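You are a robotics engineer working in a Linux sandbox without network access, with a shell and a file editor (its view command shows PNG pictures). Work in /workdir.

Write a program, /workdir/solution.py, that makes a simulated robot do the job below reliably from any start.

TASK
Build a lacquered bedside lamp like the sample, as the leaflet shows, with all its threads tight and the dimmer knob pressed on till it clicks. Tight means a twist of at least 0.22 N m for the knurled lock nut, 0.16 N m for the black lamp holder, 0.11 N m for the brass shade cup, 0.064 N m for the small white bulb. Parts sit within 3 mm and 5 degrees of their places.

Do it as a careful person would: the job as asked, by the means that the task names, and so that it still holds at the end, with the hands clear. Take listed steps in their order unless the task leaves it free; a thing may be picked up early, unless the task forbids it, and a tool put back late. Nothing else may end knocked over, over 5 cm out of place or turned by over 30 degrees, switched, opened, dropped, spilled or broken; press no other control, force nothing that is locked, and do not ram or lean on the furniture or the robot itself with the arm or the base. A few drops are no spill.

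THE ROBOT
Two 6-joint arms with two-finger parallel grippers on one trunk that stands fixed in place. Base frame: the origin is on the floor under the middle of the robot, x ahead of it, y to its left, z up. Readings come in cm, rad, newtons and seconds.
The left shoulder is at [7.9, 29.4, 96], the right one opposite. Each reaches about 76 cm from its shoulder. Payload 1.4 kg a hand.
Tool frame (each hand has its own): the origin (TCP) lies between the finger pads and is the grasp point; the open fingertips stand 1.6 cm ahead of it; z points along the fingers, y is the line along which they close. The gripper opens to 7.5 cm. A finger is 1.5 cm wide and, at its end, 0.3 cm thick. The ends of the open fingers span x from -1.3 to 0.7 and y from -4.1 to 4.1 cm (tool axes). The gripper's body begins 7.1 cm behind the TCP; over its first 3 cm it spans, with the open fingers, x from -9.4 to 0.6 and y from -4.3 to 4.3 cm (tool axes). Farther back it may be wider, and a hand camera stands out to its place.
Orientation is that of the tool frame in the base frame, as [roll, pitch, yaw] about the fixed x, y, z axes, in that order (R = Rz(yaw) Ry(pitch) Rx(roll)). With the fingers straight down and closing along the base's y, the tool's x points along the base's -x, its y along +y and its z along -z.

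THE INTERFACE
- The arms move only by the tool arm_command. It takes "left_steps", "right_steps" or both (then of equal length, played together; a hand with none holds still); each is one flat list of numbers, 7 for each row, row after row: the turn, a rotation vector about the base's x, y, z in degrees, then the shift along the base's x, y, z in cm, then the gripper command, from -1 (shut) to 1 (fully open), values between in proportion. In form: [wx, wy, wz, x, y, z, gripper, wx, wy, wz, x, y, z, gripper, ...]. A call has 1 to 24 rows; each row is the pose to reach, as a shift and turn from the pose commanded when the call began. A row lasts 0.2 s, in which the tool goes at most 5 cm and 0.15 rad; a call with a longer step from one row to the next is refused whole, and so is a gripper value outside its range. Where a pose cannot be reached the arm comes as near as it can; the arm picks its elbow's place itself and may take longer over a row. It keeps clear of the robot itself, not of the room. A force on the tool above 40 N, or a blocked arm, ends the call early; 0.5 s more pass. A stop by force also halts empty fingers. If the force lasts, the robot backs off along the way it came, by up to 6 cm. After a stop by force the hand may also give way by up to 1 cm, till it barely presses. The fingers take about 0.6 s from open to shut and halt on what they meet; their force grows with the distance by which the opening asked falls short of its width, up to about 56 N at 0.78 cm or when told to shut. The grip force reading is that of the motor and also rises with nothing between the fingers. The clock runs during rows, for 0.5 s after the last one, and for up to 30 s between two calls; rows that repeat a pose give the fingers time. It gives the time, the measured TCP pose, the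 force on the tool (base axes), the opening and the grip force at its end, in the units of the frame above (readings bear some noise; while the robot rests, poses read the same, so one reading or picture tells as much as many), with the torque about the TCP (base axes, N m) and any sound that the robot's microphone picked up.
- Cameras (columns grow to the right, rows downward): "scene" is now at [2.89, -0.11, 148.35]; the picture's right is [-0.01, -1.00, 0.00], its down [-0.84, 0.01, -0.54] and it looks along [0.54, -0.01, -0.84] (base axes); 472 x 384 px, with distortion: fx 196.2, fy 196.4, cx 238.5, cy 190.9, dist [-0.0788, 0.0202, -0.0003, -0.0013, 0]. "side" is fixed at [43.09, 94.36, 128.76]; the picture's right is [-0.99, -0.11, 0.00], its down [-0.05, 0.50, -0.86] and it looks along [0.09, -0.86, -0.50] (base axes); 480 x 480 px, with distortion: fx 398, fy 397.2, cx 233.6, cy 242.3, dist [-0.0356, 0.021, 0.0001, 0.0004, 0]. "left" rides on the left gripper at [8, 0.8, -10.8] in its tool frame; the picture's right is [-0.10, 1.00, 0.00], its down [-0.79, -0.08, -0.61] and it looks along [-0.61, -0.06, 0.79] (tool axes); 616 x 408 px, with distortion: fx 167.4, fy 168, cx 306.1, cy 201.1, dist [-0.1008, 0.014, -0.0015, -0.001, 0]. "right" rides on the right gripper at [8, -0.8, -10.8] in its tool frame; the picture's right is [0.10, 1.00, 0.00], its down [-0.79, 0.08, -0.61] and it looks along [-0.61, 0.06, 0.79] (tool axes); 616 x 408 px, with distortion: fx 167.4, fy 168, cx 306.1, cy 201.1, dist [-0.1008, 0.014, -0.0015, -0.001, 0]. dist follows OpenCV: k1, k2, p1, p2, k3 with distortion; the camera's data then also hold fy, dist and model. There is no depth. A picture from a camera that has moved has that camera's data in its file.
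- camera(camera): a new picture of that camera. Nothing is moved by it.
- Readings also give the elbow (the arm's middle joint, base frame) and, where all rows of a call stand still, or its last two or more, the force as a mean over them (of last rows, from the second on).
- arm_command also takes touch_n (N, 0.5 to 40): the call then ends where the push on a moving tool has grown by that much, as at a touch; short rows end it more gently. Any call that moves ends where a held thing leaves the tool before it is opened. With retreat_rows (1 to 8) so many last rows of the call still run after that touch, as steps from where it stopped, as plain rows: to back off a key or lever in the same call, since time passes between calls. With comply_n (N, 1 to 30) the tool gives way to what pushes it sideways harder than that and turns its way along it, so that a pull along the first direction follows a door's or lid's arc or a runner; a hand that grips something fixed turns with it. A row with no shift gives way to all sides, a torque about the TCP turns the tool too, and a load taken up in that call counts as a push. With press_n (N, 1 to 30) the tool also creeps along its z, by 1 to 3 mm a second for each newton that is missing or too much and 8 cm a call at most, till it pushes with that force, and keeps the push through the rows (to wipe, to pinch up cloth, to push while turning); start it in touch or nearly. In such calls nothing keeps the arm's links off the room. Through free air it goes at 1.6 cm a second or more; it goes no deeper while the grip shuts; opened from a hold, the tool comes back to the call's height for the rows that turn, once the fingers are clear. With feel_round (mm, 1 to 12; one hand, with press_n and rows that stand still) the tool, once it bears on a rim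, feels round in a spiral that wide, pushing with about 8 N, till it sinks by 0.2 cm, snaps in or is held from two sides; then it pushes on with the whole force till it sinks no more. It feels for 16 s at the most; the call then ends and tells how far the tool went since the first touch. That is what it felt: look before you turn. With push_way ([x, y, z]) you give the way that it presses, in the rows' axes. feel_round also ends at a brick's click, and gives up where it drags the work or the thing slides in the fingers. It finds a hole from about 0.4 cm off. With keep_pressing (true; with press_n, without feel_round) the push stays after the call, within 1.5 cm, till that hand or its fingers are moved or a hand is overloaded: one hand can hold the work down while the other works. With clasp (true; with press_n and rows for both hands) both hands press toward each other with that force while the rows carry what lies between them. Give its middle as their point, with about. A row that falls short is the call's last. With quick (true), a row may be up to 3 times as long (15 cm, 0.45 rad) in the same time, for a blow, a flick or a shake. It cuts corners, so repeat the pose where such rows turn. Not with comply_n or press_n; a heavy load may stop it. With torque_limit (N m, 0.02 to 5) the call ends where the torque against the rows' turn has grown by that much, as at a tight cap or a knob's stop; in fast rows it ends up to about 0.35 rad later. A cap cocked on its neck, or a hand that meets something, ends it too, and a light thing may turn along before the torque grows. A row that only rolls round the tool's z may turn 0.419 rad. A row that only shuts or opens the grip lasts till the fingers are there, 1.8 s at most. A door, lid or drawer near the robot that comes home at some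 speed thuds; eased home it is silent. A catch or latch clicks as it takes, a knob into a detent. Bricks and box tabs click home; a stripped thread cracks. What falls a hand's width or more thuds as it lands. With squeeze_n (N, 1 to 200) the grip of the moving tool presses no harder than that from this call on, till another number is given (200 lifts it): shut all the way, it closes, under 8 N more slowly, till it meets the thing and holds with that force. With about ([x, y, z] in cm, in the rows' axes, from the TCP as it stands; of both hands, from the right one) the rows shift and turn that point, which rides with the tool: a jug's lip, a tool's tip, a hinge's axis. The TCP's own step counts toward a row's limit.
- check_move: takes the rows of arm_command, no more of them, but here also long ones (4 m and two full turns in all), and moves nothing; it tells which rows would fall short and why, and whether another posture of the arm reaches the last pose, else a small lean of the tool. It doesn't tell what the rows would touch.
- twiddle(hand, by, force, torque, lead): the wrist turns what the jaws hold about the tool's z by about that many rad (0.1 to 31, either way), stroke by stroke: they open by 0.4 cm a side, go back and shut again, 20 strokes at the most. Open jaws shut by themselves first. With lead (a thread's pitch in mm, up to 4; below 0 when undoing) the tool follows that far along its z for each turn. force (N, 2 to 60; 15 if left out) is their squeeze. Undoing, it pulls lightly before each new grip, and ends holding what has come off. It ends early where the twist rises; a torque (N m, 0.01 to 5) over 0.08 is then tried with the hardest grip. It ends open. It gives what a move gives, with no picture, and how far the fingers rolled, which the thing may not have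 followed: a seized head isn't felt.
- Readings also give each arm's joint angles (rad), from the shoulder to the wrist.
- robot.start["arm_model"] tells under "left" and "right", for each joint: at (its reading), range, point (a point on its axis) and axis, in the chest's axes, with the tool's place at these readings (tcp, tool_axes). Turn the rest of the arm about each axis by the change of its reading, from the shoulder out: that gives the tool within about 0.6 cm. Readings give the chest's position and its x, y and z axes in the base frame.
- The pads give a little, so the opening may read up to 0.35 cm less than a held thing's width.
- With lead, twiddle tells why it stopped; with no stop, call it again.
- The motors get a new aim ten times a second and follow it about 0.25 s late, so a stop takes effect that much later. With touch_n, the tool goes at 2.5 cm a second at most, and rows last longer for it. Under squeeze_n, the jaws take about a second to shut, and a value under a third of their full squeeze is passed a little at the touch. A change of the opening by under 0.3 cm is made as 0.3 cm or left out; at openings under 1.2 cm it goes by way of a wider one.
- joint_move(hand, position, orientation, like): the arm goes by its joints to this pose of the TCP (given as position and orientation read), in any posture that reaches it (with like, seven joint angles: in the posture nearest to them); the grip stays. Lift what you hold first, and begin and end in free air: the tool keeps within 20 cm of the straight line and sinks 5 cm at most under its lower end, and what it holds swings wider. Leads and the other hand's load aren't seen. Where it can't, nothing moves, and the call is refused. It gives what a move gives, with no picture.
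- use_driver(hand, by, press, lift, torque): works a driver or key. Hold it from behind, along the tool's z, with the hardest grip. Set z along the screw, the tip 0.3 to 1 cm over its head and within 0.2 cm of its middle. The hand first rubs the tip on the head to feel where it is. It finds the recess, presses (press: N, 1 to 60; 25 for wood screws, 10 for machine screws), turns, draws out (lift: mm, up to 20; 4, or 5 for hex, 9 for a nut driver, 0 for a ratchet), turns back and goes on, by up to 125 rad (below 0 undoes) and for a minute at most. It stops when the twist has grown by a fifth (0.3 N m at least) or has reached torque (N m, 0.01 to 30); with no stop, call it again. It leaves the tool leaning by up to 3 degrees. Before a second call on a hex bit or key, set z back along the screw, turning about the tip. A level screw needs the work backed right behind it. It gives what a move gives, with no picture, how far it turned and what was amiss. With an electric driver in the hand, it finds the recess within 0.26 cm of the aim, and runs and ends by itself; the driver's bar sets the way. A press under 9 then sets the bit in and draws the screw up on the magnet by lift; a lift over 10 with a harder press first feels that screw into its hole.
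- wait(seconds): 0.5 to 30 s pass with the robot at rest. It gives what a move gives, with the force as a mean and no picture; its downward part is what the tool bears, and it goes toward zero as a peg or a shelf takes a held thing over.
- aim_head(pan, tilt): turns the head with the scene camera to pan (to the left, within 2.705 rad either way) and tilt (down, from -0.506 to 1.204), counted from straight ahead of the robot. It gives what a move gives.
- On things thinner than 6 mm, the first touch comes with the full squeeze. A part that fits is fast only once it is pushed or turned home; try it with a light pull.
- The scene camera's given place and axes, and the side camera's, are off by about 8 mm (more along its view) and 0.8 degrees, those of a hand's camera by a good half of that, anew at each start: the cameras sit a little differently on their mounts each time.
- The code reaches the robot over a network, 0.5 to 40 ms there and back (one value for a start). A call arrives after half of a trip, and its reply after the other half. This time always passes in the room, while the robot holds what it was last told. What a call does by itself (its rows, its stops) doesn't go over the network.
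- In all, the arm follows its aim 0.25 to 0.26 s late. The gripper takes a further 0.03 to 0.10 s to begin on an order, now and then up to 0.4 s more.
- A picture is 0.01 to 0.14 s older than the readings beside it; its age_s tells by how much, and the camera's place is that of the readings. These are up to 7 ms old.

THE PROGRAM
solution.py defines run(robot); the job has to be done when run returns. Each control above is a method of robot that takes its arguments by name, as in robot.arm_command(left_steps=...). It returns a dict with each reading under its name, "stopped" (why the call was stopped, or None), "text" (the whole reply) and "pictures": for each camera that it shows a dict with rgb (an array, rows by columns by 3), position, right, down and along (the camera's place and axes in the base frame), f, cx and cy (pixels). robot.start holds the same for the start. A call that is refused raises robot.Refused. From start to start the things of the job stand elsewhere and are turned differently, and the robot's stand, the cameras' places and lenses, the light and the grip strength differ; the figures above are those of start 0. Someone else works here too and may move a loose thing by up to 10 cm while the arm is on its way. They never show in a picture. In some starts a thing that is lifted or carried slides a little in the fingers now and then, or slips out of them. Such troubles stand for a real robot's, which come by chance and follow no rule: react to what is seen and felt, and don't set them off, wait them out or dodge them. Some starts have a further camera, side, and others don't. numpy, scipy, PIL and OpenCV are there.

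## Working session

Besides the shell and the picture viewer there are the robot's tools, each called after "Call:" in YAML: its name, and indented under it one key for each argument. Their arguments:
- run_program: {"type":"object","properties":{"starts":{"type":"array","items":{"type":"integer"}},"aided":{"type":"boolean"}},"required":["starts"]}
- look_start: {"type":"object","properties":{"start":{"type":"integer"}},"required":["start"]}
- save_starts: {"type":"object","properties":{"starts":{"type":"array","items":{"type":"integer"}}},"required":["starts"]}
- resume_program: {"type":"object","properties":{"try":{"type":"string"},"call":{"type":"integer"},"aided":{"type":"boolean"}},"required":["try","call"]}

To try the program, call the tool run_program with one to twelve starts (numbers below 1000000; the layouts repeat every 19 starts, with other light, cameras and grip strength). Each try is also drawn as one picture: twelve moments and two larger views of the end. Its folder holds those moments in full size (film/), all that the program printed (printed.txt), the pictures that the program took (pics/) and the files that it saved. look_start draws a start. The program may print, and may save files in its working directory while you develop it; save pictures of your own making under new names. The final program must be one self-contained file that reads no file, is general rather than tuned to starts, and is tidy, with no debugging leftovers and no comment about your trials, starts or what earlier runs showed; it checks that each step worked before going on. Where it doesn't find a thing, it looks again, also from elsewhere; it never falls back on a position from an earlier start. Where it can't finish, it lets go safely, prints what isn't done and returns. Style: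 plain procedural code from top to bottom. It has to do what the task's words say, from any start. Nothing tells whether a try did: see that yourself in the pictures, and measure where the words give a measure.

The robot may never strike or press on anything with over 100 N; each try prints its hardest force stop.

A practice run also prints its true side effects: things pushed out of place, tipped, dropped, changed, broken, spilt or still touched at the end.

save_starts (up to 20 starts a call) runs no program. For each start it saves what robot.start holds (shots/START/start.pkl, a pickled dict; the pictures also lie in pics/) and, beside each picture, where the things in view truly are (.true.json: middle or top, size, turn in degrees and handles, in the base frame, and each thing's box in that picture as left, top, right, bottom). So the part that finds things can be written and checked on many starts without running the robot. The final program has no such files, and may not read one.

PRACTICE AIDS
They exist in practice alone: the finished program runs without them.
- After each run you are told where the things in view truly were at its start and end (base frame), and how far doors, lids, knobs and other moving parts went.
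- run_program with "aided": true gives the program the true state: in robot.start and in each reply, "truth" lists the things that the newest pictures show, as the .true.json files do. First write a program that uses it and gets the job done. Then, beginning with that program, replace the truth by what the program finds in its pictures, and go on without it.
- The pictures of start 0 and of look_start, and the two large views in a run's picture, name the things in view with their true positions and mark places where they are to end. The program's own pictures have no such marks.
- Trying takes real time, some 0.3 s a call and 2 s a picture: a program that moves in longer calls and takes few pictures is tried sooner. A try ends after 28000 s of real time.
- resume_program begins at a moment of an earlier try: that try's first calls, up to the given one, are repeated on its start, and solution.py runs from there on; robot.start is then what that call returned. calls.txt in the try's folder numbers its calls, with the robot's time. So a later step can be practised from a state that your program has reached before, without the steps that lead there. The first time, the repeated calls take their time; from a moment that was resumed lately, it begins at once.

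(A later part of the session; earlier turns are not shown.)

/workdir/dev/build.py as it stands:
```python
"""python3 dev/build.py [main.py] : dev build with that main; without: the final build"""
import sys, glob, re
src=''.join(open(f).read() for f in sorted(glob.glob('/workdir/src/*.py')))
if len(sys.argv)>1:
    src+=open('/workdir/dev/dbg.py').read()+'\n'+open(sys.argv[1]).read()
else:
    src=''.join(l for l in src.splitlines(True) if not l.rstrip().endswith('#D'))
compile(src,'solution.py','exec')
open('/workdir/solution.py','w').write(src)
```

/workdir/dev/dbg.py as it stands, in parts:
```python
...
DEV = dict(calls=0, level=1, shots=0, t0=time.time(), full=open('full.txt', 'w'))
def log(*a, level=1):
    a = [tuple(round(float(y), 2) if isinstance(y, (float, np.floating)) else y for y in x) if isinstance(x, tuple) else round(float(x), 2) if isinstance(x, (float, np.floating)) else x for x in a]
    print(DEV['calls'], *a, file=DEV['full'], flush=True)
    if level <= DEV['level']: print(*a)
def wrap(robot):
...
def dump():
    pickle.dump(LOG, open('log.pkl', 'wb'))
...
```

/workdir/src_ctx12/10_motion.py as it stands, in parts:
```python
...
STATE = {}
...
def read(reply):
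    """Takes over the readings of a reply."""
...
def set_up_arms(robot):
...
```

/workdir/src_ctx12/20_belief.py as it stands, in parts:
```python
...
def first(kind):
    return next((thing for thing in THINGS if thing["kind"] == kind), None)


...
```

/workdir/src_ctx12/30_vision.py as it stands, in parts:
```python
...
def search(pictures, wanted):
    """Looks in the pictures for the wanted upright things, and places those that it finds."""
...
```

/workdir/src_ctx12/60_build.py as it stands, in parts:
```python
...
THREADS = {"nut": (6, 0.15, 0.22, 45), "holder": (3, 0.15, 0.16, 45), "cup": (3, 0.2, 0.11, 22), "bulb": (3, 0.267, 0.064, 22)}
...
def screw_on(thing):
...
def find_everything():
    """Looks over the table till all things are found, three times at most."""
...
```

```bash
cd /workdir && for d in runs/02[1245]_start*; do echo "== $d"; grep -hE "tight|window|seat" $d/full.txt 2>/dev/null | sed -E 's/ +/ /g' | cut -c1-230 | head -4; done; ls dev; cat dev/m3.py dev/m7.py
```

```text
== runs/021_start0
494 == checkpoint nut tight call 494 t 950.8 real 1470
616 == checkpoint holder tight call 616 t 1223.2 real 2164
701 == checkpoint cup tight call 701 t 1374.0 real 2649
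== runs/022_start0
185 tight -28 [0. 0. 0.06 0.03 0.03 0.04 0.02 0.03 0.12 0.15 0.2 0.2 0.25 0.25] [([54.8, 5.4, 94.5], 81.0, 0)]
297 window [ 0. 0. 0.03 0. 0.06 0.05 0.02 0.03 0.01 0.01 -0. -0.02] [([54.8, 5.3, 95.0], -125.0, 0)]
310 window [ 0. 0. 0.02 0.05 0.04 0.02 -0.01 0.03 0.02 0.05 0.02 -0.03] [([54.8, 5.3, 95.0], 167.0, 0)]
322 window [ 0. 0. 0. 0.01 0.03 0.01 -0.01 0.04 0.02 0.01 0.03] [([54.8, 5.3, 94.9], 98.0, 0)]
== runs/022_start10
212 window [ 0. 0. 0.07 0.08 0.07 0.08 0.16 0.13 0.14 0.18 0.13 0.16 0.15 -0.03 0.03 0.06 0.02 0.06 0. ] [([48.7, -2.4, 94.6], -7.0, 2)]
219 tight 18 [0. 0. 0.12 0.13 0.22 0.25 0.26] [([48.5, -3.1, 94.5], -24.0, 0)]
== runs/022_start2
193 window [ 0. 0. 0.07 0.07 0.07 0.09 0.11 0.11 0.07 0.09 0.08 0.1 0.11 0.03 0.02 -0. 0.04 0.12] [([49.0, -1.8, 94.5], -11.0, 0)]
199 tight 21 [0. 0. 0.18 0.24 0.27 0.27] [([49.0, -1.8, 94.5], -26.0, 0)]
== runs/022_start3
187 window [0. 0. 0.04 0.06 0.08 0.1 0.13 0.19 0.24 0.26 0.24 0.19 0.15 0.04 0. 0.04 0.04 0.16] [([47.7, -0.3, 94.5], 161.0, 0)]
195 tight 15 [0. 0. 0.11 0.11 0.18 0.21 0.33 0.31] [([47.8, 0.0, 94.5], 141.0, 0)]
== runs/022_start6
206 window [ 0. 0. 0.09 0.06 0.07 0.08 0.05 0.08 0.07 0.11 0.1 0.09 0.07 -0.01 -0.01 -0.03 0.02 0.03] [([43.6, 4.9, 94.5], -5.0, 1)]
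212 tight 21 [0. 0. 0.21 0.22 0.26 0.28] [([43.1, 4.9, 94.5], -20.0, 0)]
372 window [0. 0. 0.02 0.02 0.04 0.04 0.03 0.03 0.06 0.09 0.05 0.07 0.01 0.05] [([43.2, 4.7, 95.0], 46.0, 0)]
384 window [ 0. 0. -0.04 0. 0.03 0. 0.04 0.02 0.03 0.03 -0.01] [([43.2, 4.7, 95.0], -15.0, 0)]
== runs/022_start7
205 tight 0 [0. 0. 0.12 0.14 0.13 0.17 0.13 0.14 0.21 0.21 0.2 0.27 0.26] [([49.9, 2.1, 94.5], 82.0, 0)]
== runs/024_start0
515 window 2195 [0.04 0.04 0.05 0.1 0.11 0.09 0.1 0.13 0.15 0.16 0.17 0.19 0.18 0.21 0.22 0.23 0.19] [([54.7, 4.8, 92.1], 84.0, 0)]
558 window 2267.0 [0.22 0.21 0.24 0.26 0.31 0.17 0.3 0.23 0.26 0.12 0.3 0.21 0.14 0.26 0.27 0.28 0.22 0.38 0.21 0.26 0.34 0.19 0.42 0.15 0.37 0.22 0.48 0.18 0.33 0.3 0.28 0.34 0.17 0.35 0.19 0.38 0.22 0.36] [([54.9, 5.5, 92.1], 13
599 tight nut 10 2313.3 46.3 12.8 [0.31 0.32 0.19 0.33 0.28 0.27 0.3 0.24 0.38 0.23 0.35 0.1 0.41 0.14 0.49 0.19 0.37 0.17 0.34 0.3 0.27 0.24 0.42 0.31 0.34 0.37 0.28 0.33 0.38 0.3 0.33 0.37 0.3 0.32 0.34 0.4 ] [([55.1, 6.0, 92.1]
734 tight holder 11 1080.6 36.6 7.6 [0.02 0.04 0.2 0.19 0.18 0.23 0.24 0.23 0.26 0.27 0.26 0.3 0.27 0.3 0.29] [([55.2, 5.6, 94.5], 73.0, 0)]
== runs/024_start13
554 window 2195 [ 0.01 -0.03 -0.01 -0.01 0.04 0.01 0.09 0.06 0.08 0.06 0.16 0.13] [([55.0, 0.0, 92.1], 43.0, 0)]
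572 tight nut 10 2222.9 27.9 1.3 [0.18 0.19 0.29 0.25 0.3 0.33 0.22 0.51 0.22 0.48 0.2 0.46 0.35] [([54.9, 0.1, 92.1], 17.0, 0)]
715 tight holder 11 1089.2 45.2 6.2 [0.03 0.02 0.03 0.12 0.16 0.2 0.26 0.24 0.29 0.25 0.29 0.27 0.3 0.27 0.3 0.29] [([54.9, 0.1, 94.5], -49.0, 0)]
840 tight cup 12 1214.3 8.3 0.3 [0.34 0.25] [([54.3, 2.9, 94.7], 155.0, 0)]
== runs/024_start14
798 tight nut 10 2162.1 38.1 6.2 [0.15 0.14 0.17 0.23 0.3 0.3 0.27 0.28 0.42 0.21 0.43 0.29 0.39 0.22 0.51 0.29 0.4 0.25 0.45 0.29 0.43 0.41] [([45.0, 5.2, 92.1], 112.0, 0)]
928 tight holder 11 1091.6 47.6 5.6 [0. 0.03 0.03 0.18 0.16 0.21 0.21 0.23 0.19 0.23 0.24 0.27 0.25 0.31 0.28 0.29 0.28] [([45.1, 5.2, 94.5], 34.0, 0)]
1177 tight cup 12 1423.3 19.3 0.3 [ 0.09 -0.04 0.49 0.42] [([46.3, 12.9, 94.7], -6.0, 0)]
1403 tight bulb 13 1106.3 8.3 0.3 [0.19 0.23] [([45.7, 13.7, 97.6], -96.0, 0)]
== runs/024_start15
569 tight nut 10 2181.8 57.8 4.9 [0.08 0.07 0.11 0.09 0.1 0.12 0.12 0.19 0.24 0.25 0.3 0.32 0.33 0.26 0.25 0.44 0.22 0.55 0.22 0.45 0.33 0.46 0.24 0.5 0.32 0.41 0.41] [([54.1, 9.5, 92.1], -42.0, 0)]
698 tight holder 11 1083.3 39.3 5.3 [-0. 0.04 0.09 0.18 0.19 0.2 0.24 0.21 0.24 0.26 0.24 0.27 0.27 0.28 0.3 ] [([53.1, 8.7, 94.5], -26.0, 0)]
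853 tight cup 12 1114.3 16.3 0.3 [0.01 0.3 0.25] [([52.1, 10.1, 94.7], -12.0, 0)]
1019 tight bulb 13 1106.3 8.3 0.3 [0.34 0.35] [([51.5, 10.6, 97.6], -165.0, 0)]
== runs/024_start16
608 tight nut 10 2166.1 42.1 0.3 [0.12 0.11 0.16 0.17 0.22 0.26 0.36 0.12 0.39 0.21 0.54 0.23 0.41 0.26 0.39 0.24 0.54 0.18 0.56 0.36] [([49.8, 0.2, 92.1], -110.0, 0)]
733 tight holder 11 1094.3 50.3 4.3 [ 0.04 0.01 0.01 -0.01 0.14 0.15 0.24 0.26 0.28 0.25 0.3 0.29] [([49.9, -0.2, 94.5], 59.0, 0)]
891 tight cup 12 1424.3 20.3 2.3 [ 0.18 0.18 0.11 0.1 -0.02 0.19 0.31 0.35] [([48.8, 1.2, 94.7], -126.0, 0)]
1094 tight bulb 13 1415.3 11.3 3.3 [0.17 0.16 0.17 0.21 0.18] [([48.7, 0.8, 97.6], -164.0, 0)]
== runs/024_start17
629 tight nut 10 2153.1 29.1 7.5 [0.21 0.28 0.22 0.34 0.14 0.41 0.15 0.29 0.32 0.44 0.32 0.39 0.3 0.37 0.32 0.37 0.28 0.38 0.36] [([49.9, -9.9, 92.1], 0.0, 0)]
764 tight holder 11 1113.3 69.3 6.3 [ 0.03 0.04 0.04 -0. 0.04 0.05 0.1 0.15 0.17 0.15 0.23 0.25 0.25 0.24 0.28 0.26 0.3 0.29] [([49.9, -9.9, 94.5], -75.0, 0)]
897 tight cup 12 1412.3 8.3 0.3 [0.35 0.36] [([49.5, -9.0, 94.7], -126.0, 0)]
1015 tight bulb 13 1106.3 8.3 0.3 [0.29 0.24] [([49.4, -8.4, 97.6], -173.0, 0)]
== runs/024_start18
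539 tight nut 10 2167.5 43.5 0.3 [0.09 0.07 0.06 0.15 0.16 0.24 0.3 0.24 0.36 0.18 0.38 0.23 0.38 0.16 0.43 0.22 0.45 0.38] [([49.9, 5.2, 92.1], -69.0, 0)]
671 tight holder 11 1069.9 25.9 4.9 [0.09 0.13 0.16 0.21 0.25 0.21 0.21 0.24 0.24 0.28 0.28 0.29 0.26 0.29 0.28] [([49.9, 5.2, 94.5], 51.0, 0)]
884 tight cup 12 1421.6 17.6 1.6 [0.04 0.29 0.22 0.37 0.24] [([50.6, 10.0, 94.7], 176.0, 0)]
1027 tight bulb 13 1106.3 8.3 0.3 [0.29 0.24] [([50.1, 10.9, 97.6], -173.0, 0)]
== runs/024_start5
650 tight nut 10 2179.1 55.1 0.3 [0.04 0.07 0.05 0.15 0.15 0.21 0.24 0.4 0.09 0.44 0.22 0.48 0.19 0.53 0.28 0.57 0.26 0.44 0.22 0.54 0.43] [([55.0, -5.1, 92.1], 120.0, 0)]
792 tight holder 11 1111.9 67.9 6.9 [0.02 0.11 0.05 0.05 0.05 0.05 0.05 0.11 0.15 0.17 0.18 0.24 0.25 0.29 0.27 0.25 0.28 0.26 0.27 0.3 0.29] [([54.9, -5.1, 94.5], -59.0, 0)]
916 tight cup 12 1109.3 11.3 3.3 [0.18 0.18 0.19 0.3 0.27] [([54.7, -5.2, 94.7], -179.0, 0)]
1097 tight bulb 13 1106.3 8.3 0.3 [0.33 0.32] [([54.4, -4.6, 97.6], -122.0, 0)]
== runs/025_start0
== runs/025_start1
== runs/025_start2
== runs/025_start3
ba.py
ba004.pkl
base.py
build.py
camlib.py
closeups.py
crop.py
dbg.py
errm.py
grip.py
kin.py
lags.py
m1.py
m2.py
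m3.py
m4.py
m5.py
m6.py
m7.py
mkstates.py
mont.py
names.py
off.py
p004.pkl
plot.py
pnp0.py
q025.pkl
show.sh
st0.pkl
st1.pkl
st10.pkl
st11.pkl
st12.pkl
st13.pkl
st14.pkl
st15.pkl
st16.pkl
st17.pkl
st18.pkl
st2.pkl
st3.pkl
st4.pkl
st5.pkl
st6.pkl
st7.pkl
st8.pkl
st9.pkl
t_body.py
t_body2.py
t_bulb2.py
t_crown.py
t_crown2.py
t_disc.py
t_drops.py
t_eng.py
t_fallen.py
t_far.py
t_fb.py
t_ident.py
t_ins.py
t_leaf.py
t_mask.py
t_moved.py
t_nut.py
t_nut2.py
t_pin.py
t_pin2.py
t_pin3.py
t_plan.py
t_ramp.py
t_spin.py
t_stack.py
t_survey.py
t_tight.py
t_tips.py
t_way.py
t_yaw.py
turns.py
def run(robot):
    robot = wrap(robot); DEV['save'] = True; DEV['level'] = 0; DEV['probe']=True; DEV['windows']=25
    set_up_arms(robot); reset_belief()
    try:
        survey(); checkpoint('survey')
        log('missing', [t['kind'] for t in THINGS if t['anchor'] is None])
        if on_lamp(0)[1]>-2: DEV['overload']=('cup','bulb')
        def shade():
            rim=pose_of(first('cup'))[2,3]+1.4; set_in(first('shade'),rim,rim-1.1,52)
        def crown():
            rim=pose_of(first('shade'))[2,3]+7.8; set_in(first('crown'),rim,rim-0.4,48)
        for name,step in (('knob',lambda:fit_knob(first('knob'))),('holder',lambda:screw_on(first('holder'))),('cup',lambda:screw_on(first('cup'))),('bulb',lambda:screw_on(first('bulb'))),('shade',shade),('crown',crown)):
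            DEV['sinks']=3 if name in('cup','bulb','shade') else 1
            try: step(); checkpoint(name)
            except Trouble as t:
                log('TROUBLE',name,t,level=0)
                if name!='knob': break
                for h in HANDS:
                    if first('knob')['on']==h: lose(first('knob')); set_jaws(h,7.5)
    except RuntimeError as e: print(e)
    finally:
        dump()
def run(robot):
    robot = wrap(robot); DEV['save'] = True; DEV['level'] = 0; DEV['probe'] = False
    set_up_arms(robot)
    try:
        find_everything()
        look_for_pin()
        knob = first('knob')
        for k in range(2):
            try:
                grip = plan_shift(knob)
                log(grip, level=0)
                if grip and pick(knob, *grip):
                    set_down(grip[0], knob); log('ok', level=0); break
            except Trouble as t:
                print(t); free_hand('right'); survey()
    except Trouble as t: print(t)
    finally:
        log('end', STATE['reply']['t'], 'real', round(time.time() - DEV['t0']), level=0); dump()
```

```bash
cd /workdir && for d in runs/027_start{12,2,3,6,8,1,11,15,4,7,9}; do echo "== $d $(grep -hoE 'tight nut 10 [0-9]+' $d/full.txt)"; awk '/checkpoint neck/{f=1} /checkpoint nut/{f=0} f' $d/full.txt | grep -E "rest|pull|stroke" | head -7 | sed -E 's/ +/ /g' | cut -c1-150; done
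```

```text
== runs/027_start12 tight nut 10 2223
392 rest [0.02 0.01 0.14] [0.04 0.01] 23.83 [([50.0, 0.0, 93.0], 66.0, 0)]
398 pulled 0.25 [([50.0, 0.0, 93.0], 31.0, 0)]
407 stroke 655.9 126 [49.46 -0.58] 2.81 0.22 [-2.1 -7. 1.4] [([50.0, 0.0, 93.0], -56.0, 0)]
413 stroke 667.9 234 [49.47 -0.58] 2.81 0.19 [-2.6 -6.4 0.1] [([50.0, 0.0, 92.9], -163.0, 0)]
419 stroke 680.0 342 [49.48 -0.57] 2.83 0.16 [-4.3 -6.2 -0.1] [([50.0, 0.0, 92.9], 90.0, 0)]
425 stroke 692.1 450 [49.44 -0.56] 2.81 0.16 [-3.1 -6. 0.5] [([50.0, 0.0, 92.8], -18.0, 0)]
431 stroke 704.4 558 [49.44 -0.57] 2.81 0.19 [-3.8 -6.9 0.2] [([50.0, 0.0, 92.8], -126.0, 0)]
== runs/027_start2 tight nut 10 2220
451 rest [-0.03 0. 0.12] [0.02 0.01] 21.06 [([50.0, 0.0, 93.0], -144.0, 0)]
457 pulled 0.15 [([50.0, 0.0, 93.0], -180.0, 0)]
466 stroke 767.6 126 [50.14 -0.1 ] 2.8 0.2 [-2.5 -6.9 -0.8] [([50.0, 0.0, 93.0], 90.0, 0)]
472 stroke 779.7 234 [50.13 -0.11] 2.8 0.13 [-2.5 -6.9 -0.9] [([50.0, 0.0, 92.9], -18.0, 0)]
478 stroke 792.5 342 [50.12 -0.1 ] 2.8 0.17 [-2.6 -6.8 -0.8] [([50.0, 0.0, 92.9], -126.0, 0)]
484 stroke 804.2 450 [50.12 -0.09] 2.8 0.14 [-4.1 -6.6 -0.7] [([50.0, 0.0, 92.8], 126.0, 0)]
490 stroke 817.0 558 [50.12 -0.08] 2.8 0.21 [-3.2 -7. -0.3] [([50.0, 0.0, 92.8], 18.0, 0)]
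== runs/027_start3 tight nut 10 2232
388 rest [-0.04 0.03 0.11] [0.03 0.01] 26.54 [([50.0, 0.0, 93.0], -89.0, 0)]
394 pulled 0.23 [([50.0, 0.0, 93.0], -124.0, 0)]
403 stroke 663.5 126 [48.91 -0.25] 2.81 0.15 [-2.7 -8.1 0.5] [([50.0, 0.0, 93.0], 161.0, 0)]
409 stroke 675.5 234 [48.9 -0.25] 2.81 0.13 [-2.4 -7.6 0.2] [([50.1, -0.2, 92.9], 54.0, 0)]
415 stroke 687.5 342 [48.95 -0.47] 2.78 0.14 [-3. -6. 0.7] [([50.1, -0.2, 92.9], -53.0, 0)]
421 stroke 699.4 450 [48.95 -0.51] 2.81 0.16 [-2.1 -7.6 -0.7] [([50.1, -0.2, 92.8], -162.0, 0)]
427 stroke 711.3 558 [48.96 -0.53] 2.81 0.21 [-4.5 -6.2 -0.2] [([50.1, -0.3, 92.8], 90.0, 0)]
== runs/027_start6 tight nut 10 2226
360 rest [-0.02 0.03 0.18] [0.04 0.03] 24.55 [([45.0, 5.0, 93.0], 137.0, 0)]
366 pulled 0.22 [([45.0, 5.0, 93.0], 102.0, 0)]
375 stroke 623.5 126 [43.9 4.88] 2.83 0.11 [-0.2 -6.3 -0.5] [([45.0, 5.0, 93.0], 25.0, 0)]
381 stroke 635.5 234 [43.9 4.89] 2.8 0.16 [-2.9 -7.1 -0.2] [([45.0, 5.0, 92.9], -82.0, 0)]
387 stroke 647.3 342 [43.89 4.88] 2.83 0.14 [-1.6 -7.3 0.5] [([45.0, 5.0, 92.9], 171.0, 0)]
393 stroke 659.1 450 [43.9 4.88] 2.83 0.16 [-2.2 -7.3 0.5] [([45.0, 5.0, 92.8], 63.0, 0)]
399 stroke 670.9 558 [43.95 4.83] 2.83 0.2 [-2.7 -6.4 0.1] [([45.0, 5.0, 92.8], -45.0, 0)]
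== runs/027_start8 tight nut 10 2232
554 rest [0.01 0.04 0.1 ] [0.03 0.02] 24.71 [([45.0, 5.0, 93.0], -5.0, 0)]
560 pulled 0.24 [([45.0, 5.0, 93.0], -40.0, 0)]
569 stroke 955.4 126 [43.87 5.37] 2.82 0.19 [-1.9 -6.5 0. ] [([45.0, 5.0, 93.0], -117.0, 0)]
575 stroke 967.5 234 [43.9 5.34] 2.82 0.19 [-1.7 -5.6 -0.1] [([45.0, 5.0, 92.9], 134.0, 0)]
581 stroke 979.8 342 [43.89 5.39] 2.82 0.18 [-1.8 -7.1 -0.5] [([45.0, 5.0, 92.9], 26.0, 0)]
587 stroke 992.0 450 [43.89 5.37] 2.82 0.2 [-2.5 -6.8 -0.5] [([45.0, 5.0, 92.8], -82.0, 0)]
593 stroke 1004.7 558 [43.89 5.35] 2.82 0.16 [-1.4 -6.5 -0.3] [([45.0, 5.0, 92.8], 171.0, 0)]
== runs/027_start1 tight nut 10 2169
441 rest [0.02 0. 0.08] [ 0.04 -0.03] 31.85 [([55.0, 0.0, 93.0], 163.0, 0)]
447 pulled 0.12 [([55.0, 0.0, 93.0], 128.0, 0)]
456 stroke 754.8 126 [54.59 -0.11] 2.83 0.17 [-8.8 -1.4 -0.4] [([55.0, 0.0, 93.0], 58.0, 0)]
462 stroke 767.4 234 [54.59 -0.09] 2.81 0.12 [-9.6 -0.6 -0.1] [([55.0, 0.0, 92.9], -50.0, 0)]
468 stroke 779.5 342 [54.58 -0.1 ] 2.78 0.18 [-9.2 0.5 -0.5] [([55.0, 0.0, 92.9], -156.0, 0)]
474 stroke 791.6 450 [54.59 -0.08] 2.83 0.16 [-9.2 0. -0.9] [([55.0, 0.0, 92.8], 95.0, 0)]
480 stroke 803.7 558 [54.58 -0.08] 2.78 0.16 [-7.2 1. 0.9] [([55.0, 0.0, 92.8], -12.0, 0)]
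== runs/027_start11 tight nut 10 2166
384 rest [ 0.02 -0.01 0.14] [ 0.03 -0.01] 21.85 [([50.0, 5.0, 93.0], 165.0, 0)]
390 pulled 0.13 [([50.0, 5.0, 93.0], 130.0, 0)]
400 stroke 630.3 126 [49.21 5.15] 2.82 0.13 [-6.8 -1.1 -0.8] [([50.0, 5.0, 93.0], 60.0, 0)]
406 stroke 642.0 234 [49.17 5.17] 2.82 0.17 [-7. 0.1 0.2] [([50.0, 5.0, 92.9], -47.0, 0)]
412 stroke 653.7 342 [49.17 5.17] 2.82 0.16 [-6.2 -0.6 0. ] [([50.0, 5.0, 92.9], -155.0, 0)]
418 stroke 665.4 450 [49.16 5.19] 2.82 0.2 [-7.3 -1.4 -0.6] [([50.0, 5.0, 92.8], 97.0, 0)]
424 stroke 677.1 558 [49.15 5.18] 2.82 0.16 [-6.6 -1.4 -0.6] [([50.0, 5.0, 92.8], -11.0, 0)]
== runs/027_start15 tight nut 10 2160
368 rest [ 0.07 -0.04 0.07] [ 0.05 -0.03] 25.69 [([55.0, 10.0, 93.0], -37.0, 0)]
374 pulled -0.01 [([55.0, 10.0, 93.0], -72.0, 0)]
383 stroke 620.4 126 [55.48 9.88] 2.81 0.18 [-7. -2.5 -0.8] [([55.0, 10.0, 93.0], -148.0, 0)]
389 stroke 632.2 234 [55.53 9.84] 2.79 0.15 [-7. -2.6 -1. ] [([55.0, 10.0, 92.9], 105.0, 0)]
395 stroke 644.1 342 [55.53 9.85] 2.81 0.22 [-7.6 -1.6 -0.2] [([55.0, 10.0, 92.9], -2.0, 0)]
401 stroke 656.0 450 [55.53 9.85] 2.81 0.16 [-6.5 -1.5 0.6] [([55.0, 10.0, 92.8], -111.0, 0)]
407 stroke 668.0 558 [55.52 9.84] 2.81 0.14 [-6.7 -2.7 -1. ] [([55.0, 10.0, 92.8], 141.0, 0)]
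== runs/027_start4 tight nut 10 2145
451 rest [ 0.12 -0.11 0.12] [0.02 0.02] 24.47 [([55.0, 0.0, 93.0], -144.0, 0)]
457 pulled 0.18 [([55.0, 0.0, 93.0], 180.0, 0)]
466 stroke 763.8 126 [54.5 0.29] 2.81 0.19 [-3. -8.4 -0.8] [([55.0, 0.0, 93.0], 89.0, 0)]
472 stroke 775.9 234 [54.47 0.24] 2.81 0.14 [-4.2 -6.9 0.9] [([55.0, 0.0, 92.9], -19.0, 0)]
478 stroke 788.5 342 [54.44 0.19] 2.81 0.2 [-4. -6.8 0.7] [([55.0, 0.0, 92.9], -127.0, 0)]
484 stroke 800.6 450 [54.41 0.21] 2.81 0.17 [-3.8 -8. 0.1] [([55.0, 0.0, 92.8], 125.0, 0)]
490 stroke 812.8 558 [54.42 0.24] 2.81 0.18 [-3.7 -7. -0.5] [([55.0, 0.0, 92.8], 16.0, 0)]
== runs/027_start7 tight nut 10 2148
464 rest [0. 0.08 0.1 ] [0.04 0.03] 28.35 [([50.0, 5.0, 93.0], 39.0, 0)]
470 pulled 0.18 [([50.0, 5.0, 93.0], 4.0, 0)]
479 stroke 766.9 126 [48.92 4.61] 2.8 0.22 [-3. -7.9 -0.1] [([50.0, 5.0, 93.0], -86.0, 0)]
485 stroke 778.7 234 [48.93 4.62] 2.8 0.17 [-3. -9. 0.2] [([50.0, 5.0, 92.9], 167.0, 0)]
491 stroke 790.4 342 [48.9 4.62] 2.8 0.16 [-3.1 -7.2 -0.9] [([50.0, 5.0, 92.9], 59.0, 0)]
497 stroke 802.2 450 [48.9 4.6] 2.83 0.17 [-3.6 -8.7 -0.1] [([50.0, 5.0, 92.8], -49.0, 0)]
503 stroke 813.9 558 [48.9 4.6] 2.8 0.2 [-2.9 -7.9 -0.9] [([50.0, 5.0, 92.8], -157.0, 0)]
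== runs/027_start9 tight nut 10 2142
343 rest [ 0.06 -0. 0.14] [0.03 0.03] 28.9 [([50.0, 5.0, 93.0], -170.0, 0)]
349 pulled 0.25 [([50.0, 5.0, 93.0], 154.0, 0)]
358 stroke 565.2 126 [49.06 5.25] 2.86 0.17 [-2.7 -7.8 0.3] [([50.0, 5.0, 93.0], 63.0, 0)]
364 stroke 577.9 234 [49.05 5.27] 2.83 0.22 [-2.7 -7. -0.4] [([50.0, 5.0, 92.9], -49.0, 0)]
370 stroke 589.7 342 [49.05 5.24] 2.81 0.17 [-1.9 -7.6 -0.3] [([50.0, 5.0, 92.9], -157.0, 0)]
376 stroke 601.4 450 [49.05 5.25] 2.81 0.18 [-1.3 -7.2 0.6] [([50.0, 5.0, 92.8], 95.0, 0)]
382 stroke 613.2 558 [49.06 5.24] 2.82 0.17 [-3. -7.7 0.5] [([50.0, 5.0, 92.8], -13.0, 0)]
```

```bash
cd /workdir && cat > dev/m8.py <<'E'
def run(robot):
    robot = wrap(robot); DEV['save'] = False; DEV['level'] = 0; DEV['probe'] = True
    set_up_arms(robot)
    THREADS['nut'] = (6, 0.15, 0.26, 45)
    try:
        find_everything()
        screw_on(first('nut'))
    except Trouble as t: print(t)
    finally:
        log('end', STATE['reply']['t'], 'real', round(time.time() - DEV['t0']), level=0); dump()
E
python3 dev/build.py dev/m8.py
```

```text
(no output)
```

Call:
run_program:
  starts: [98,102,110,108,104,105]
  aided: true

```text
start 98: the program ran to its end; ended at 408 s after 216 calls; force stops 0; side effects: none; picture: runs/032_start98/film.png
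truly, at the start (base frame, cm): red cone middle [35.3, -9.8, 74.9], turned 69.0 degrees; yellow disc middle [50.2, 38.7, 74.4], turned 113.0 degrees; green bead middle [43.0, 30.1, 74.9], turned 33.0 degrees; brass spacer middle [39.1, 15.6, 74.4], turned 180.0 degrees; black vase middle [34.4, 3.5, 75.6], turned -111.0 degrees; brass spacer middle [37.4, 10.9, 74.4], turned 76.0 degrees; red bead middle [61.1, 47.6, 74.9], turned 88.0 degrees; yellow disc middle [51.6, 22.3, 74.4], turned -150.0 degrees; blue bead middle [34.7, 39.0, 74.9], turned -107.0 degrees; green neck middle [62.9, -31.3, 74.7], turned 114.0 degrees; amber lamp shade middle [54.8, -29.4, 77.9], turned -79.0 degrees; black shade crown middle [49.3, 12.4, 75.0], turned -82.0 degrees; knurled lock nut middle [29.2, -20.7, 74.4], turned -18.0 degrees; black lamp holder middle [46.3, -33.6, 75.7], turned 156.0 degrees; brass shade cup middle [36.5, -18.5, 74.7], turned 92.0 degrees; small white bulb middle [48.8, -11.7, 75.3], turned -31.0 degrees
truly, at the end (base frame, cm): red cone middle [35.3, -9.8, 74.9], turned 69.0 degrees; yellow disc middle [50.2, 38.7, 74.4], turned 113.0 degrees; green bead middle [43.0, 30.1, 74.9], turned 33.0 degrees; brass spacer middle [39.1, 15.6, 74.4], turned 180.0 degrees; black vase middle [34.4, 3.5, 75.6], turned -111.0 degrees; brass spacer middle [37.4, 10.9, 74.4], turned 76.0 degrees; red bead middle [61.1, 47.6, 74.9], turned 88.0 degrees; yellow disc middle [51.6, 22.3, 74.4], turned -150.0 degrees; blue bead middle [34.7, 39.0, 74.9], turned -107.0 degrees; green neck middle [62.9, -31.3, 74.7], turned 114.0 degrees; amber lamp shade middle [54.8, -29.4, 77.9], turned -79.0 degrees; black shade crown middle [49.3, 12.4, 75.0], turned -82.0 degrees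; knurled lock nut middle [49.8, 0.2, 92.1], turned -77.0 degrees; black lamp holder middle [46.3, -33.6, 75.7], turned 156.0 degrees; brass shade cup middle [36.5, -18.5, 74.7], turned 92.0 degrees; small white bulb middle [48.8, -11.7, 75.3], turned -31.0 degrees
missing []
   tight nut 10 2166 42 3 [0.01 0.09 0.1  0.15 0.22 0.25 0.24 0.27 0.28 0.29 0.42 0.45] [([49.8, 0.2, 92.1], -77.0, 0)]
end 407.9 real 536

start 102: the program ran to its end; ended at 408 s after 214 calls; force stops 0; side effects: none; picture: runs/032_start102/film.png
truly, at the start (base frame, cm): red cone middle [38.2, 4.0, 74.9], turned -169.0 degrees; yellow disc middle [31.7, 27.9, 74.4], turned -86.0 degrees; green bead middle [49.9, 37.4, 74.9], turned -111.0 degrees; brass spacer middle [33.2, 43.6, 74.4], turned -129.0 degrees; black vase middle [42.0, 54.7, 75.6], turned -143.0 degrees; brass spacer middle [65.5, 6.6, 74.4], turned -81.0 degrees; red bead middle [37.5, 14.6, 74.9], turned -144.0 degrees; yellow disc middle [59.9, 19.3, 74.4], turned 12.0 degrees; blue bead middle [58.5, 33.7, 74.9], turned -90.0 degrees; green neck middle [43.8, -8.1, 74.7], turned -2.0 degrees; amber lamp shade middle [35.3, -14.6, 77.9], turned -173.0 degrees; black shade crown middle [43.2, 23.1, 75.0], turned -113.0 degrees; knurled lock nut middle [64.6, -15.6, 74.4], turned 13.0 degrees; black lamp holder middle [61.5, -0.4, 75.7], turned 29.0 degrees; brass shade cup middle [50.8, -16.3, 74.7], turned 155.0 degrees; small white bulb middle [40.1, -20.1, 75.3], turned 80.0 degrees
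truly, at the end (base frame, cm): red cone middle [38.2, 4.0, 74.9], turned -169.0 degrees; yellow disc middle [31.7, 27.9, 74.4], turned -86.0 degrees; green bead middle [49.9, 37.4, 74.9], turned -111.0 degrees; brass spacer middle [33.2, 43.6, 74.4], turned -129.0 degrees; black vase middle [42.0, 54.7, 75.6], turned -143.0 degrees; brass spacer middle [65.5, 6.6, 74.4], turned -81.0 degrees; red bead middle [37.5, 14.6, 74.9], turned -144.0 degrees; yellow disc middle [59.9, 19.3, 74.4], turned 12.0 degrees; blue bead middle [58.5, 33.7, 74.9], turned -90.0 degrees; green neck middle [43.8, -8.1, 74.7], turned -2.0 degrees; amber lamp shade middle [35.3, -14.6, 77.9], turned -173.0 degrees; black shade crown middle [43.2, 23.1, 75.0], turned -113.0 degrees; knurled lock nut middle [49.9, 5.0, 92.1], turned 34.0 degrees; black lamp holder middle [61.5, -0.4, 75.7], turned 29.0 degrees; brass shade cup middle [50.8, -16.3, 74.7], turned 155.0 degrees; small white bulb middle [40.1, -20.1, 75.3], turned 80.0 degrees
missing []
   tight nut 10 2169 45 6 [0.02 0.05 0.07 0.13 0.15 0.2  0.16 0.23 0.32 0.34 0.32 0.43 0.52] [([49.9, 5.0, 92.1], 34.0, 0)]
end 408.0 real 525

start 110: the program ran to its end; ended at 447 s after 240 calls; force stops 0; side effects: none; picture: runs/032_start110/film.png
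truly, at the start (base frame, cm): red cone middle [52.8, 31.4, 74.9], turned -42.0 degrees; yellow disc middle [49.7, 46.8, 74.4], turned 98.0 degrees; green bead middle [64.3, 23.1, 74.9], turned 163.0 degrees; brass spacer middle [43.7, 5.0, 74.4], turned -73.0 degrees; black vase middle [40.8, 25.3, 75.6], turned 140.0 degrees; brass spacer middle [64.9, 32.6, 74.4], turned -33.0 degrees; red bead middle [42.0, 35.3, 74.9], turned 154.0 degrees; yellow disc middle [39.3, 57.3, 74.4], turned 102.0 degrees; blue bead middle [57.1, 41.2, 74.9], turned -135.0 degrees; green neck middle [36.3, 17.9, 74.7], turned -85.0 degrees; amber lamp shade middle [69.9, 11.2, 77.9], turned -61.0 degrees; black shade crown middle [53.2, 21.5, 75.0], turned 180.0 degrees; knurled lock nut middle [55.3, -16.7, 74.4], turned -59.0 degrees; black lamp holder middle [44.4, 14.3, 75.7], turned -19.0 degrees; brass shade cup middle [38.9, -34.3, 74.7], turned -32.0 degrees; small white bulb middle [47.5, -0.6, 75.3], turned 119.0 degrees
truly, at the end (base frame, cm): red cone middle [52.8, 31.4, 74.9], turned -42.0 degrees; yellow disc middle [49.7, 46.8, 74.4], turned 98.0 degrees; green bead middle [64.3, 23.1, 74.9], turned 163.0 degrees; brass spacer middle [43.7, 5.0, 74.4], turned -73.0 degrees; black vase middle [40.8, 25.3, 75.6], turned 140.0 degrees; brass spacer middle [64.9, 32.6, 74.4], turned -33.0 degrees; red bead middle [42.0, 35.3, 74.9], turned 154.0 degrees; yellow disc middle [39.3, 57.3, 74.4], turned 102.0 degrees; blue bead middle [57.1, 41.2, 74.9], turned -135.0 degrees; green neck middle [36.3, 17.9, 74.7], turned -85.0 degrees; amber lamp shade middle [69.9, 11.2, 77.9], turned -61.0 degrees; black shade crown middle [53.2, 21.5, 75.0], turned 180.0 degrees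; knurled lock nut middle [54.7, 10.0, 92.1], turned -43.0 degrees; black lamp holder middle [44.4, 14.3, 75.7], turned -19.0 degrees; brass shade cup middle [38.9, -34.3, 74.7], turned -32.0 degrees; small white bulb middle [47.5, -0.6, 75.3], turned 119.0 degrees
missing []
   tight nut 10 2184 60 6 [ 0.03  0.04 -0.    0.02  0.1   0.13  0.19  0.19  0.19  0.26  0.32  0.34  0.3   0.51  0.52] [([54.7, 10.0, 92.1], -43.0, 0)]
end 447.0 real 564

start 108: the program ran to its end; ended at 88 s after 31 calls; force stops 0; side effects: none; picture: runs/032_start108/film.png
truly, at the start (base frame, cm): red cone middle [58.0, 29.4, 74.9], turned 53.0 degrees; yellow disc middle [49.3, 41.5, 74.4], turned 121.0 degrees; green bead middle [60.8, 13.6, 74.9], turned 50.0 degrees; brass spacer middle [45.4, 28.7, 74.4], turned 113.0 degrees; black vase middle [43.5, 7.6, 75.6], turned 83.0 degrees; brass spacer middle [60.7, 21.0, 74.4], turned 109.0 degrees; red bead middle [50.9, 19.8, 74.9], turned -4.0 degrees; yellow disc middle [38.8, 38.9, 74.4], turned 55.0 degrees; blue bead middle [40.8, 19.7, 74.9], turned 19.0 degrees; green neck middle [58.1, -36.0, 74.7], turned -79.0 degrees; amber lamp shade middle [60.9, -13.5, 77.9], turned -129.0 degrees; black shade crown middle [35.8, -10.2, 75.0], turned -132.0 degrees; knurled lock nut middle [44.9, -40.9, 74.4], turned -75.0 degrees; black lamp holder middle [67.1, -22.3, 75.7], turned -78.0 degrees; brass shade cup middle [46.1, -20.6, 74.7], turned 174.0 degrees; small white bulb middle [37.4, -22.6, 75.3], turned -74.0 degrees
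truly, at the end (base frame, cm): red cone middle [58.0, 29.4, 74.9], turned 53.0 degrees; yellow disc middle [49.3, 41.5, 74.4], turned 121.0 degrees; green bead middle [60.8, 13.6, 74.9], turned 50.0 degrees; brass spacer middle [45.4, 28.7, 74.4], turned 113.0 degrees; black vase middle [43.5, 7.6, 75.6], turned 83.0 degrees; brass spacer middle [60.7, 21.0, 74.4], turned 109.0 degrees; red bead middle [50.9, 19.8, 74.9], turned -4.0 degrees; yellow disc middle [38.8, 38.9, 74.4], turned 55.0 degrees; blue bead middle [40.8, 19.7, 74.9], turned 19.0 degrees; green neck middle [58.1, -36.0, 74.7], turned -79.0 degrees; amber lamp shade middle [60.9, -13.5, 77.9], turned -129.0 degrees; black shade crown middle [35.8, -10.2, 75.0], turned -132.0 degrees; knurled lock nut middle [39.6, -40.4, 74.4], turned -75.0 degrees; black lamp holder middle [67.1, -22.3, 75.7], turned -78.0 degrees; brass shade cup middle [46.1, -20.6, 74.7], turned 174.0 degrees; small white bulb middle [37.4, -22.6, 75.3], turned -74.0 degrees
missing []
the nut is not where it was
end 88.4 real 183

start 104: the program ran to its end; ended at 435 s after 232 calls; force stops 0; side effects: none; picture: runs/032_start104/film.png
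truly, at the start (base frame, cm): red cone middle [57.0, 51.7, 74.9], turned 149.0 degrees; yellow disc middle [34.4, 17.4, 74.4], turned -45.0 degrees; green bead middle [36.8, 42.0, 74.9], turned -49.0 degrees; brass spacer middle [38.9, -5.4, 74.4], turned -145.0 degrees; black vase middle [65.1, 6.8, 75.6], turned -126.0 degrees; brass spacer middle [67.1, 14.9, 74.4], turned -86.0 degrees; red bead middle [32.7, 0.7, 74.9], turned 115.0 degrees; yellow disc middle [47.4, 24.6, 74.4], turned -53.0 degrees; blue bead middle [55.5, 37.2, 74.9], turned 95.0 degrees; green neck middle [32.1, -25.9, 74.7], turned 91.0 degrees; amber lamp shade middle [59.3, -28.1, 77.9], turned 54.0 degrees; black shade crown middle [51.4, -8.9, 75.0], turned -115.0 degrees; knurled lock nut middle [47.7, 16.3, 74.4], turned -159.0 degrees; black lamp holder middle [34.4, -11.1, 75.7], turned -127.0 degrees; brass shade cup middle [48.3, -29.7, 74.7], turned 97.0 degrees; small white bulb middle [65.5, -7.8, 75.3], turned 167.0 degrees
truly, at the end (base frame, cm): red cone middle [57.0, 51.7, 74.9], turned 149.0 degrees; yellow disc middle [34.4, 17.4, 74.4], turned -45.0 degrees; green bead middle [36.8, 42.0, 74.9], turned -49.0 degrees; brass spacer middle [38.9, -5.4, 74.4], turned -145.0 degrees; black vase middle [65.1, 6.8, 75.6], turned -126.0 degrees; brass spacer middle [67.1, 14.9, 74.4], turned -86.0 degrees; red bead middle [32.7, 0.7, 74.9], turned 115.0 degrees; yellow disc middle [47.4, 24.6, 74.4], turned -53.0 degrees; blue bead middle [55.5, 37.2, 74.9], turned 95.0 degrees; green neck middle [32.1, -25.9, 74.7], turned 91.0 degrees; amber lamp shade middle [59.3, -28.1, 77.9], turned 54.0 degrees; black shade crown middle [51.4, -8.9, 75.0], turned -115.0 degrees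; knurled lock nut middle [50.0, 4.7, 92.1], turned -180.0 degrees; black lamp holder middle [34.4, -11.1, 75.7], turned -127.0 degrees; brass shade cup middle [48.3, -29.7, 74.7], turned 97.0 degrees; small white bulb middle [65.5, -7.8, 75.3], turned 167.0 degrees
missing []
   tight nut 10 2166 42 3 [0.03 0.1  0.09 0.18 0.19 0.22 0.26 0.3  0.31 0.28 0.46 0.56] [([50.0, 4.7, 92.1], -180.0, 0)]
end 434.7 real 557

start 105: the program ran to its end; ended at 427 s after 222 calls; force stops 0; side effects: none; picture: runs/032_start105/film.png
truly, at the start (base frame, cm): red cone middle [51.5, 16.4, 74.9], turned -64.0 degrees; yellow disc middle [34.0, 34.1, 74.4], turned -5.0 degrees; green bead middle [35.5, 44.9, 74.9], turned 138.0 degrees; brass spacer middle [32.1, 10.1, 74.4], turned 105.0 degrees; black vase middle [52.9, 46.8, 75.6], turned -146.0 degrees; brass spacer middle [30.8, 21.1, 74.4], turned 137.0 degrees; red bead middle [37.7, 9.3, 74.9], turned 83.0 degrees; yellow disc middle [39.1, 23.1, 74.4], turned 75.0 degrees; blue bead middle [63.9, 36.2, 74.9], turned -95.0 degrees; green neck middle [64.3, -4.0, 74.7], turned 13.0 degrees; amber lamp shade middle [49.4, -21.6, 77.9], turned -26.0 degrees; black shade crown middle [59.0, -18.8, 75.0], turned -66.0 degrees; knurled lock nut middle [39.3, -1.7, 74.4], turned -6.0 degrees; black lamp holder middle [47.5, -41.0, 75.7], turned -40.0 degrees; brass shade cup middle [35.1, -11.5, 74.7], turned 99.0 degrees; small white bulb middle [42.0, -26.6, 75.3], turned 74.0 degrees
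truly, at the end (base frame, cm): red cone middle [51.5, 16.4, 74.9], turned -64.0 degrees; yellow disc middle [34.0, 34.1, 74.4], turned -5.0 degrees; green bead middle [35.5, 44.9, 74.9], turned 138.0 degrees; brass spacer middle [32.1, 10.1, 74.4], turned 105.0 degrees; black vase middle [52.9, 46.8, 75.6], turned -146.0 degrees; brass spacer middle [30.8, 21.1, 74.4], turned 137.0 degrees; red bead middle [37.7, 9.3, 74.9], turned 83.0 degrees; yellow disc middle [39.1, 23.1, 74.4], turned 75.0 degrees; blue bead middle [63.9, 36.2, 74.9], turned -95.0 degrees; green neck middle [64.3, -4.0, 74.7], turned 13.0 degrees; amber lamp shade middle [49.4, -21.6, 77.9], turned -26.0 degrees; black shade crown middle [59.0, -18.8, 75.0], turned -66.0 degrees; knurled lock nut middle [49.8, 0.1, 92.1], turned -16.0 degrees; black lamp holder middle [47.5, -41.0, 75.7], turned -40.0 degrees; brass shade cup middle [35.1, -11.5, 74.7], turned 99.0 degrees; small white bulb middle [42.0, -26.6, 75.3], turned 74.0 degrees
missing []
   tight nut 10 2178 54 9 [0.04 0.08 0.05 0.08 0.   0.06 0.08 0.14 0.16 0.24 0.23 0.28 0.32 0.33 0.53 0.52] [([49.8, 0.1, 92.1], -16.0, 0)]
end 426.9 real 534
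```

```bash
cd /workdir; cat > dev/t_nut3.py <<'E'
import pickle,sys,glob,re,numpy as np
np.set_printoptions(precision=2,suppress=True,linewidth=250)
for d in sys.argv[1:]:
    txt=open(d+'/full.txt').read()
    a=txt.find('pick nut'); b=txt.find('\n',txt.find('tight nut'))
    rows=[]
    for l in txt[a:b].split('\n'):
        m=re.search(r'\[\(\[([\d.]+), ([-\d.]+), ([\d.]+)\], ([-\d.]+), (\d+)\)\]',l)
        if m: rows.append((l.split()[1],float(m.group(3)),float(m.group(4)),int(m.group(5)),l))
    k=[i for i,r in enumerate(rows) if r[0]=='rest'][-1]
    pre=[(r[0],r[1],int(r[2]),r[3]) for r in rows[:k+1]][-4:]
    rows=rows[k:]
    th=np.r_[0,np.cumsum([(p[2]-q[2]+30)%360-30 for p,q in zip(rows,rows[1:])])]
    z=np.array([r[1] for r in rows]); z0=z+th*0.15/360
    tw=[float(re.search(r'\] [\d.]+ ([-\d.]+) \[',r[4]).group(1)) for r in rows if r[0]=='stroke']
    print(d[5:],'end',th[-1],'z0 in',round((z0-0.05)[1:].max(),3),round((z0+0.05)[1:].min(),3),'tilts',sorted({r[3] for r in rows}),pre,np.array(tw[-5:]))
E
python3 dev/t_nut3.py runs/027_start{12,2,3,6,8} ; echo; python3 dev/t_nut3.py runs/027_start{1,11,15,4,7,9}; echo;  python3 dev/t_nut3.py runs/032_start{98,102,110,104,105}
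```

```text
027_start12 end 2215.0 z0 in 93.005 93.01 tilts [0] [('sunk', 93.4, 65, 2), ('rest', 93.0, 66, 0)] [0.2  0.17 0.19 0.18 0.16]
027_start2 end 2217.0 z0 in 93.002 93.008 tilts [0] [('sunk', 93.4, -144, 0), ('rest', 93.0, -144, 0)] [0.21 0.19 0.19 0.2  0.16]
027_start3 end 2213.0 z0 in 93.005 93.01 tilts [0] [('sunk', 93.0, -89, 0), ('rest', 93.0, -89, 0)] [0.18 0.18 0.18 0.18 0.15]
027_start6 end 2208.0 z0 in 93.006 93.011 tilts [0] [('sunk', 93.3, 137, 3), ('rest', 93.0, 137, 0)] [0.18 0.18 0.21 0.21 0.15]
027_start8 end 2216.0 z0 in 93.002 93.007 tilts [0] [('sunk', 93.2, -6, 2), ('rest', 93.0, -5, 0)] [0.23 0.15 0.2  0.14 0.15]

027_start1 end 2145.0 z0 in 93.003 93.008 tilts [0] [('sunk', 93.0, 163, 0), ('rest', 93.0, 163, 0)] [0.15 0.16 0.16 0.17 0.15]
027_start11 end 2143.0 z0 in 93.003 93.008 tilts [0] [('sunk', 93.3, 166, 1), ('rest', 93.0, 165, 0)] [0.2  0.18 0.22 0.19 0.19]
027_start15 end 2142.0 z0 in 93.005 93.01 tilts [0] [('sunk', 93.1, -37, 3), ('rest', 93.0, -37, 0)] [0.16 0.19 0.16 0.16 0.14]
027_start4 end 2143.0 z0 in 93.003 93.008 tilts [0] [('sunk', 93.1, -143, 1), ('rest', 93.0, -144, 0)] [0.19 0.17 0.2  0.2  0.19]
027_start7 end 2144.0 z0 in 93.002 93.007 tilts [0] [('sunk', 93.4, 39, 3), ('rest', 93.0, 39, 0)] [0.2  0.16 0.18 0.15 0.18]
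027_start9 end 2145.0 z0 in 93.003 93.01 tilts [0] [('sunk', 93.1, -170, 1), ('rest', 93.0, -170, 0)] [0.18 0.19 0.19 0.24 0.25]

032_start98 end 2165.0 z0 in 93.002 93.007 tilts [0] [('sunk', 93.6, -67, 1), ('rest', 93.0, -72, 0)] [0.18 0.17 0.18 0.19 0.08]
032_start102 end 2164.0 z0 in 93.006 93.011 tilts [0] [('sunk', 93.0, 38, 0), ('rest', 93.0, 38, 0)] [0.18 0.17 0.2  0.19 0.08]
032_start110 end 2167.0 z0 in 93.006 93.011 tilts [0] [('sunk', 93.4, -37, 2), ('rest', 93.0, -36, 0)] [0.2  0.19 0.16 0.18 0.1 ]
032_start104 end 2166.0 z0 in 93.002 93.008 tilts [0] [('sunk', 93.1, -174, 4), ('rest', 93.0, -174, 0)] [0.19 0.23 0.19 0.22 0.11]
032_start105 end 2164.0 z0 in 93.002 93.007 tilts [0] [('sunk', 93.0, -12, 0), ('rest', 93.0, -12, 0)] [0.23 0.19 0.19 0.15 0.09]
```

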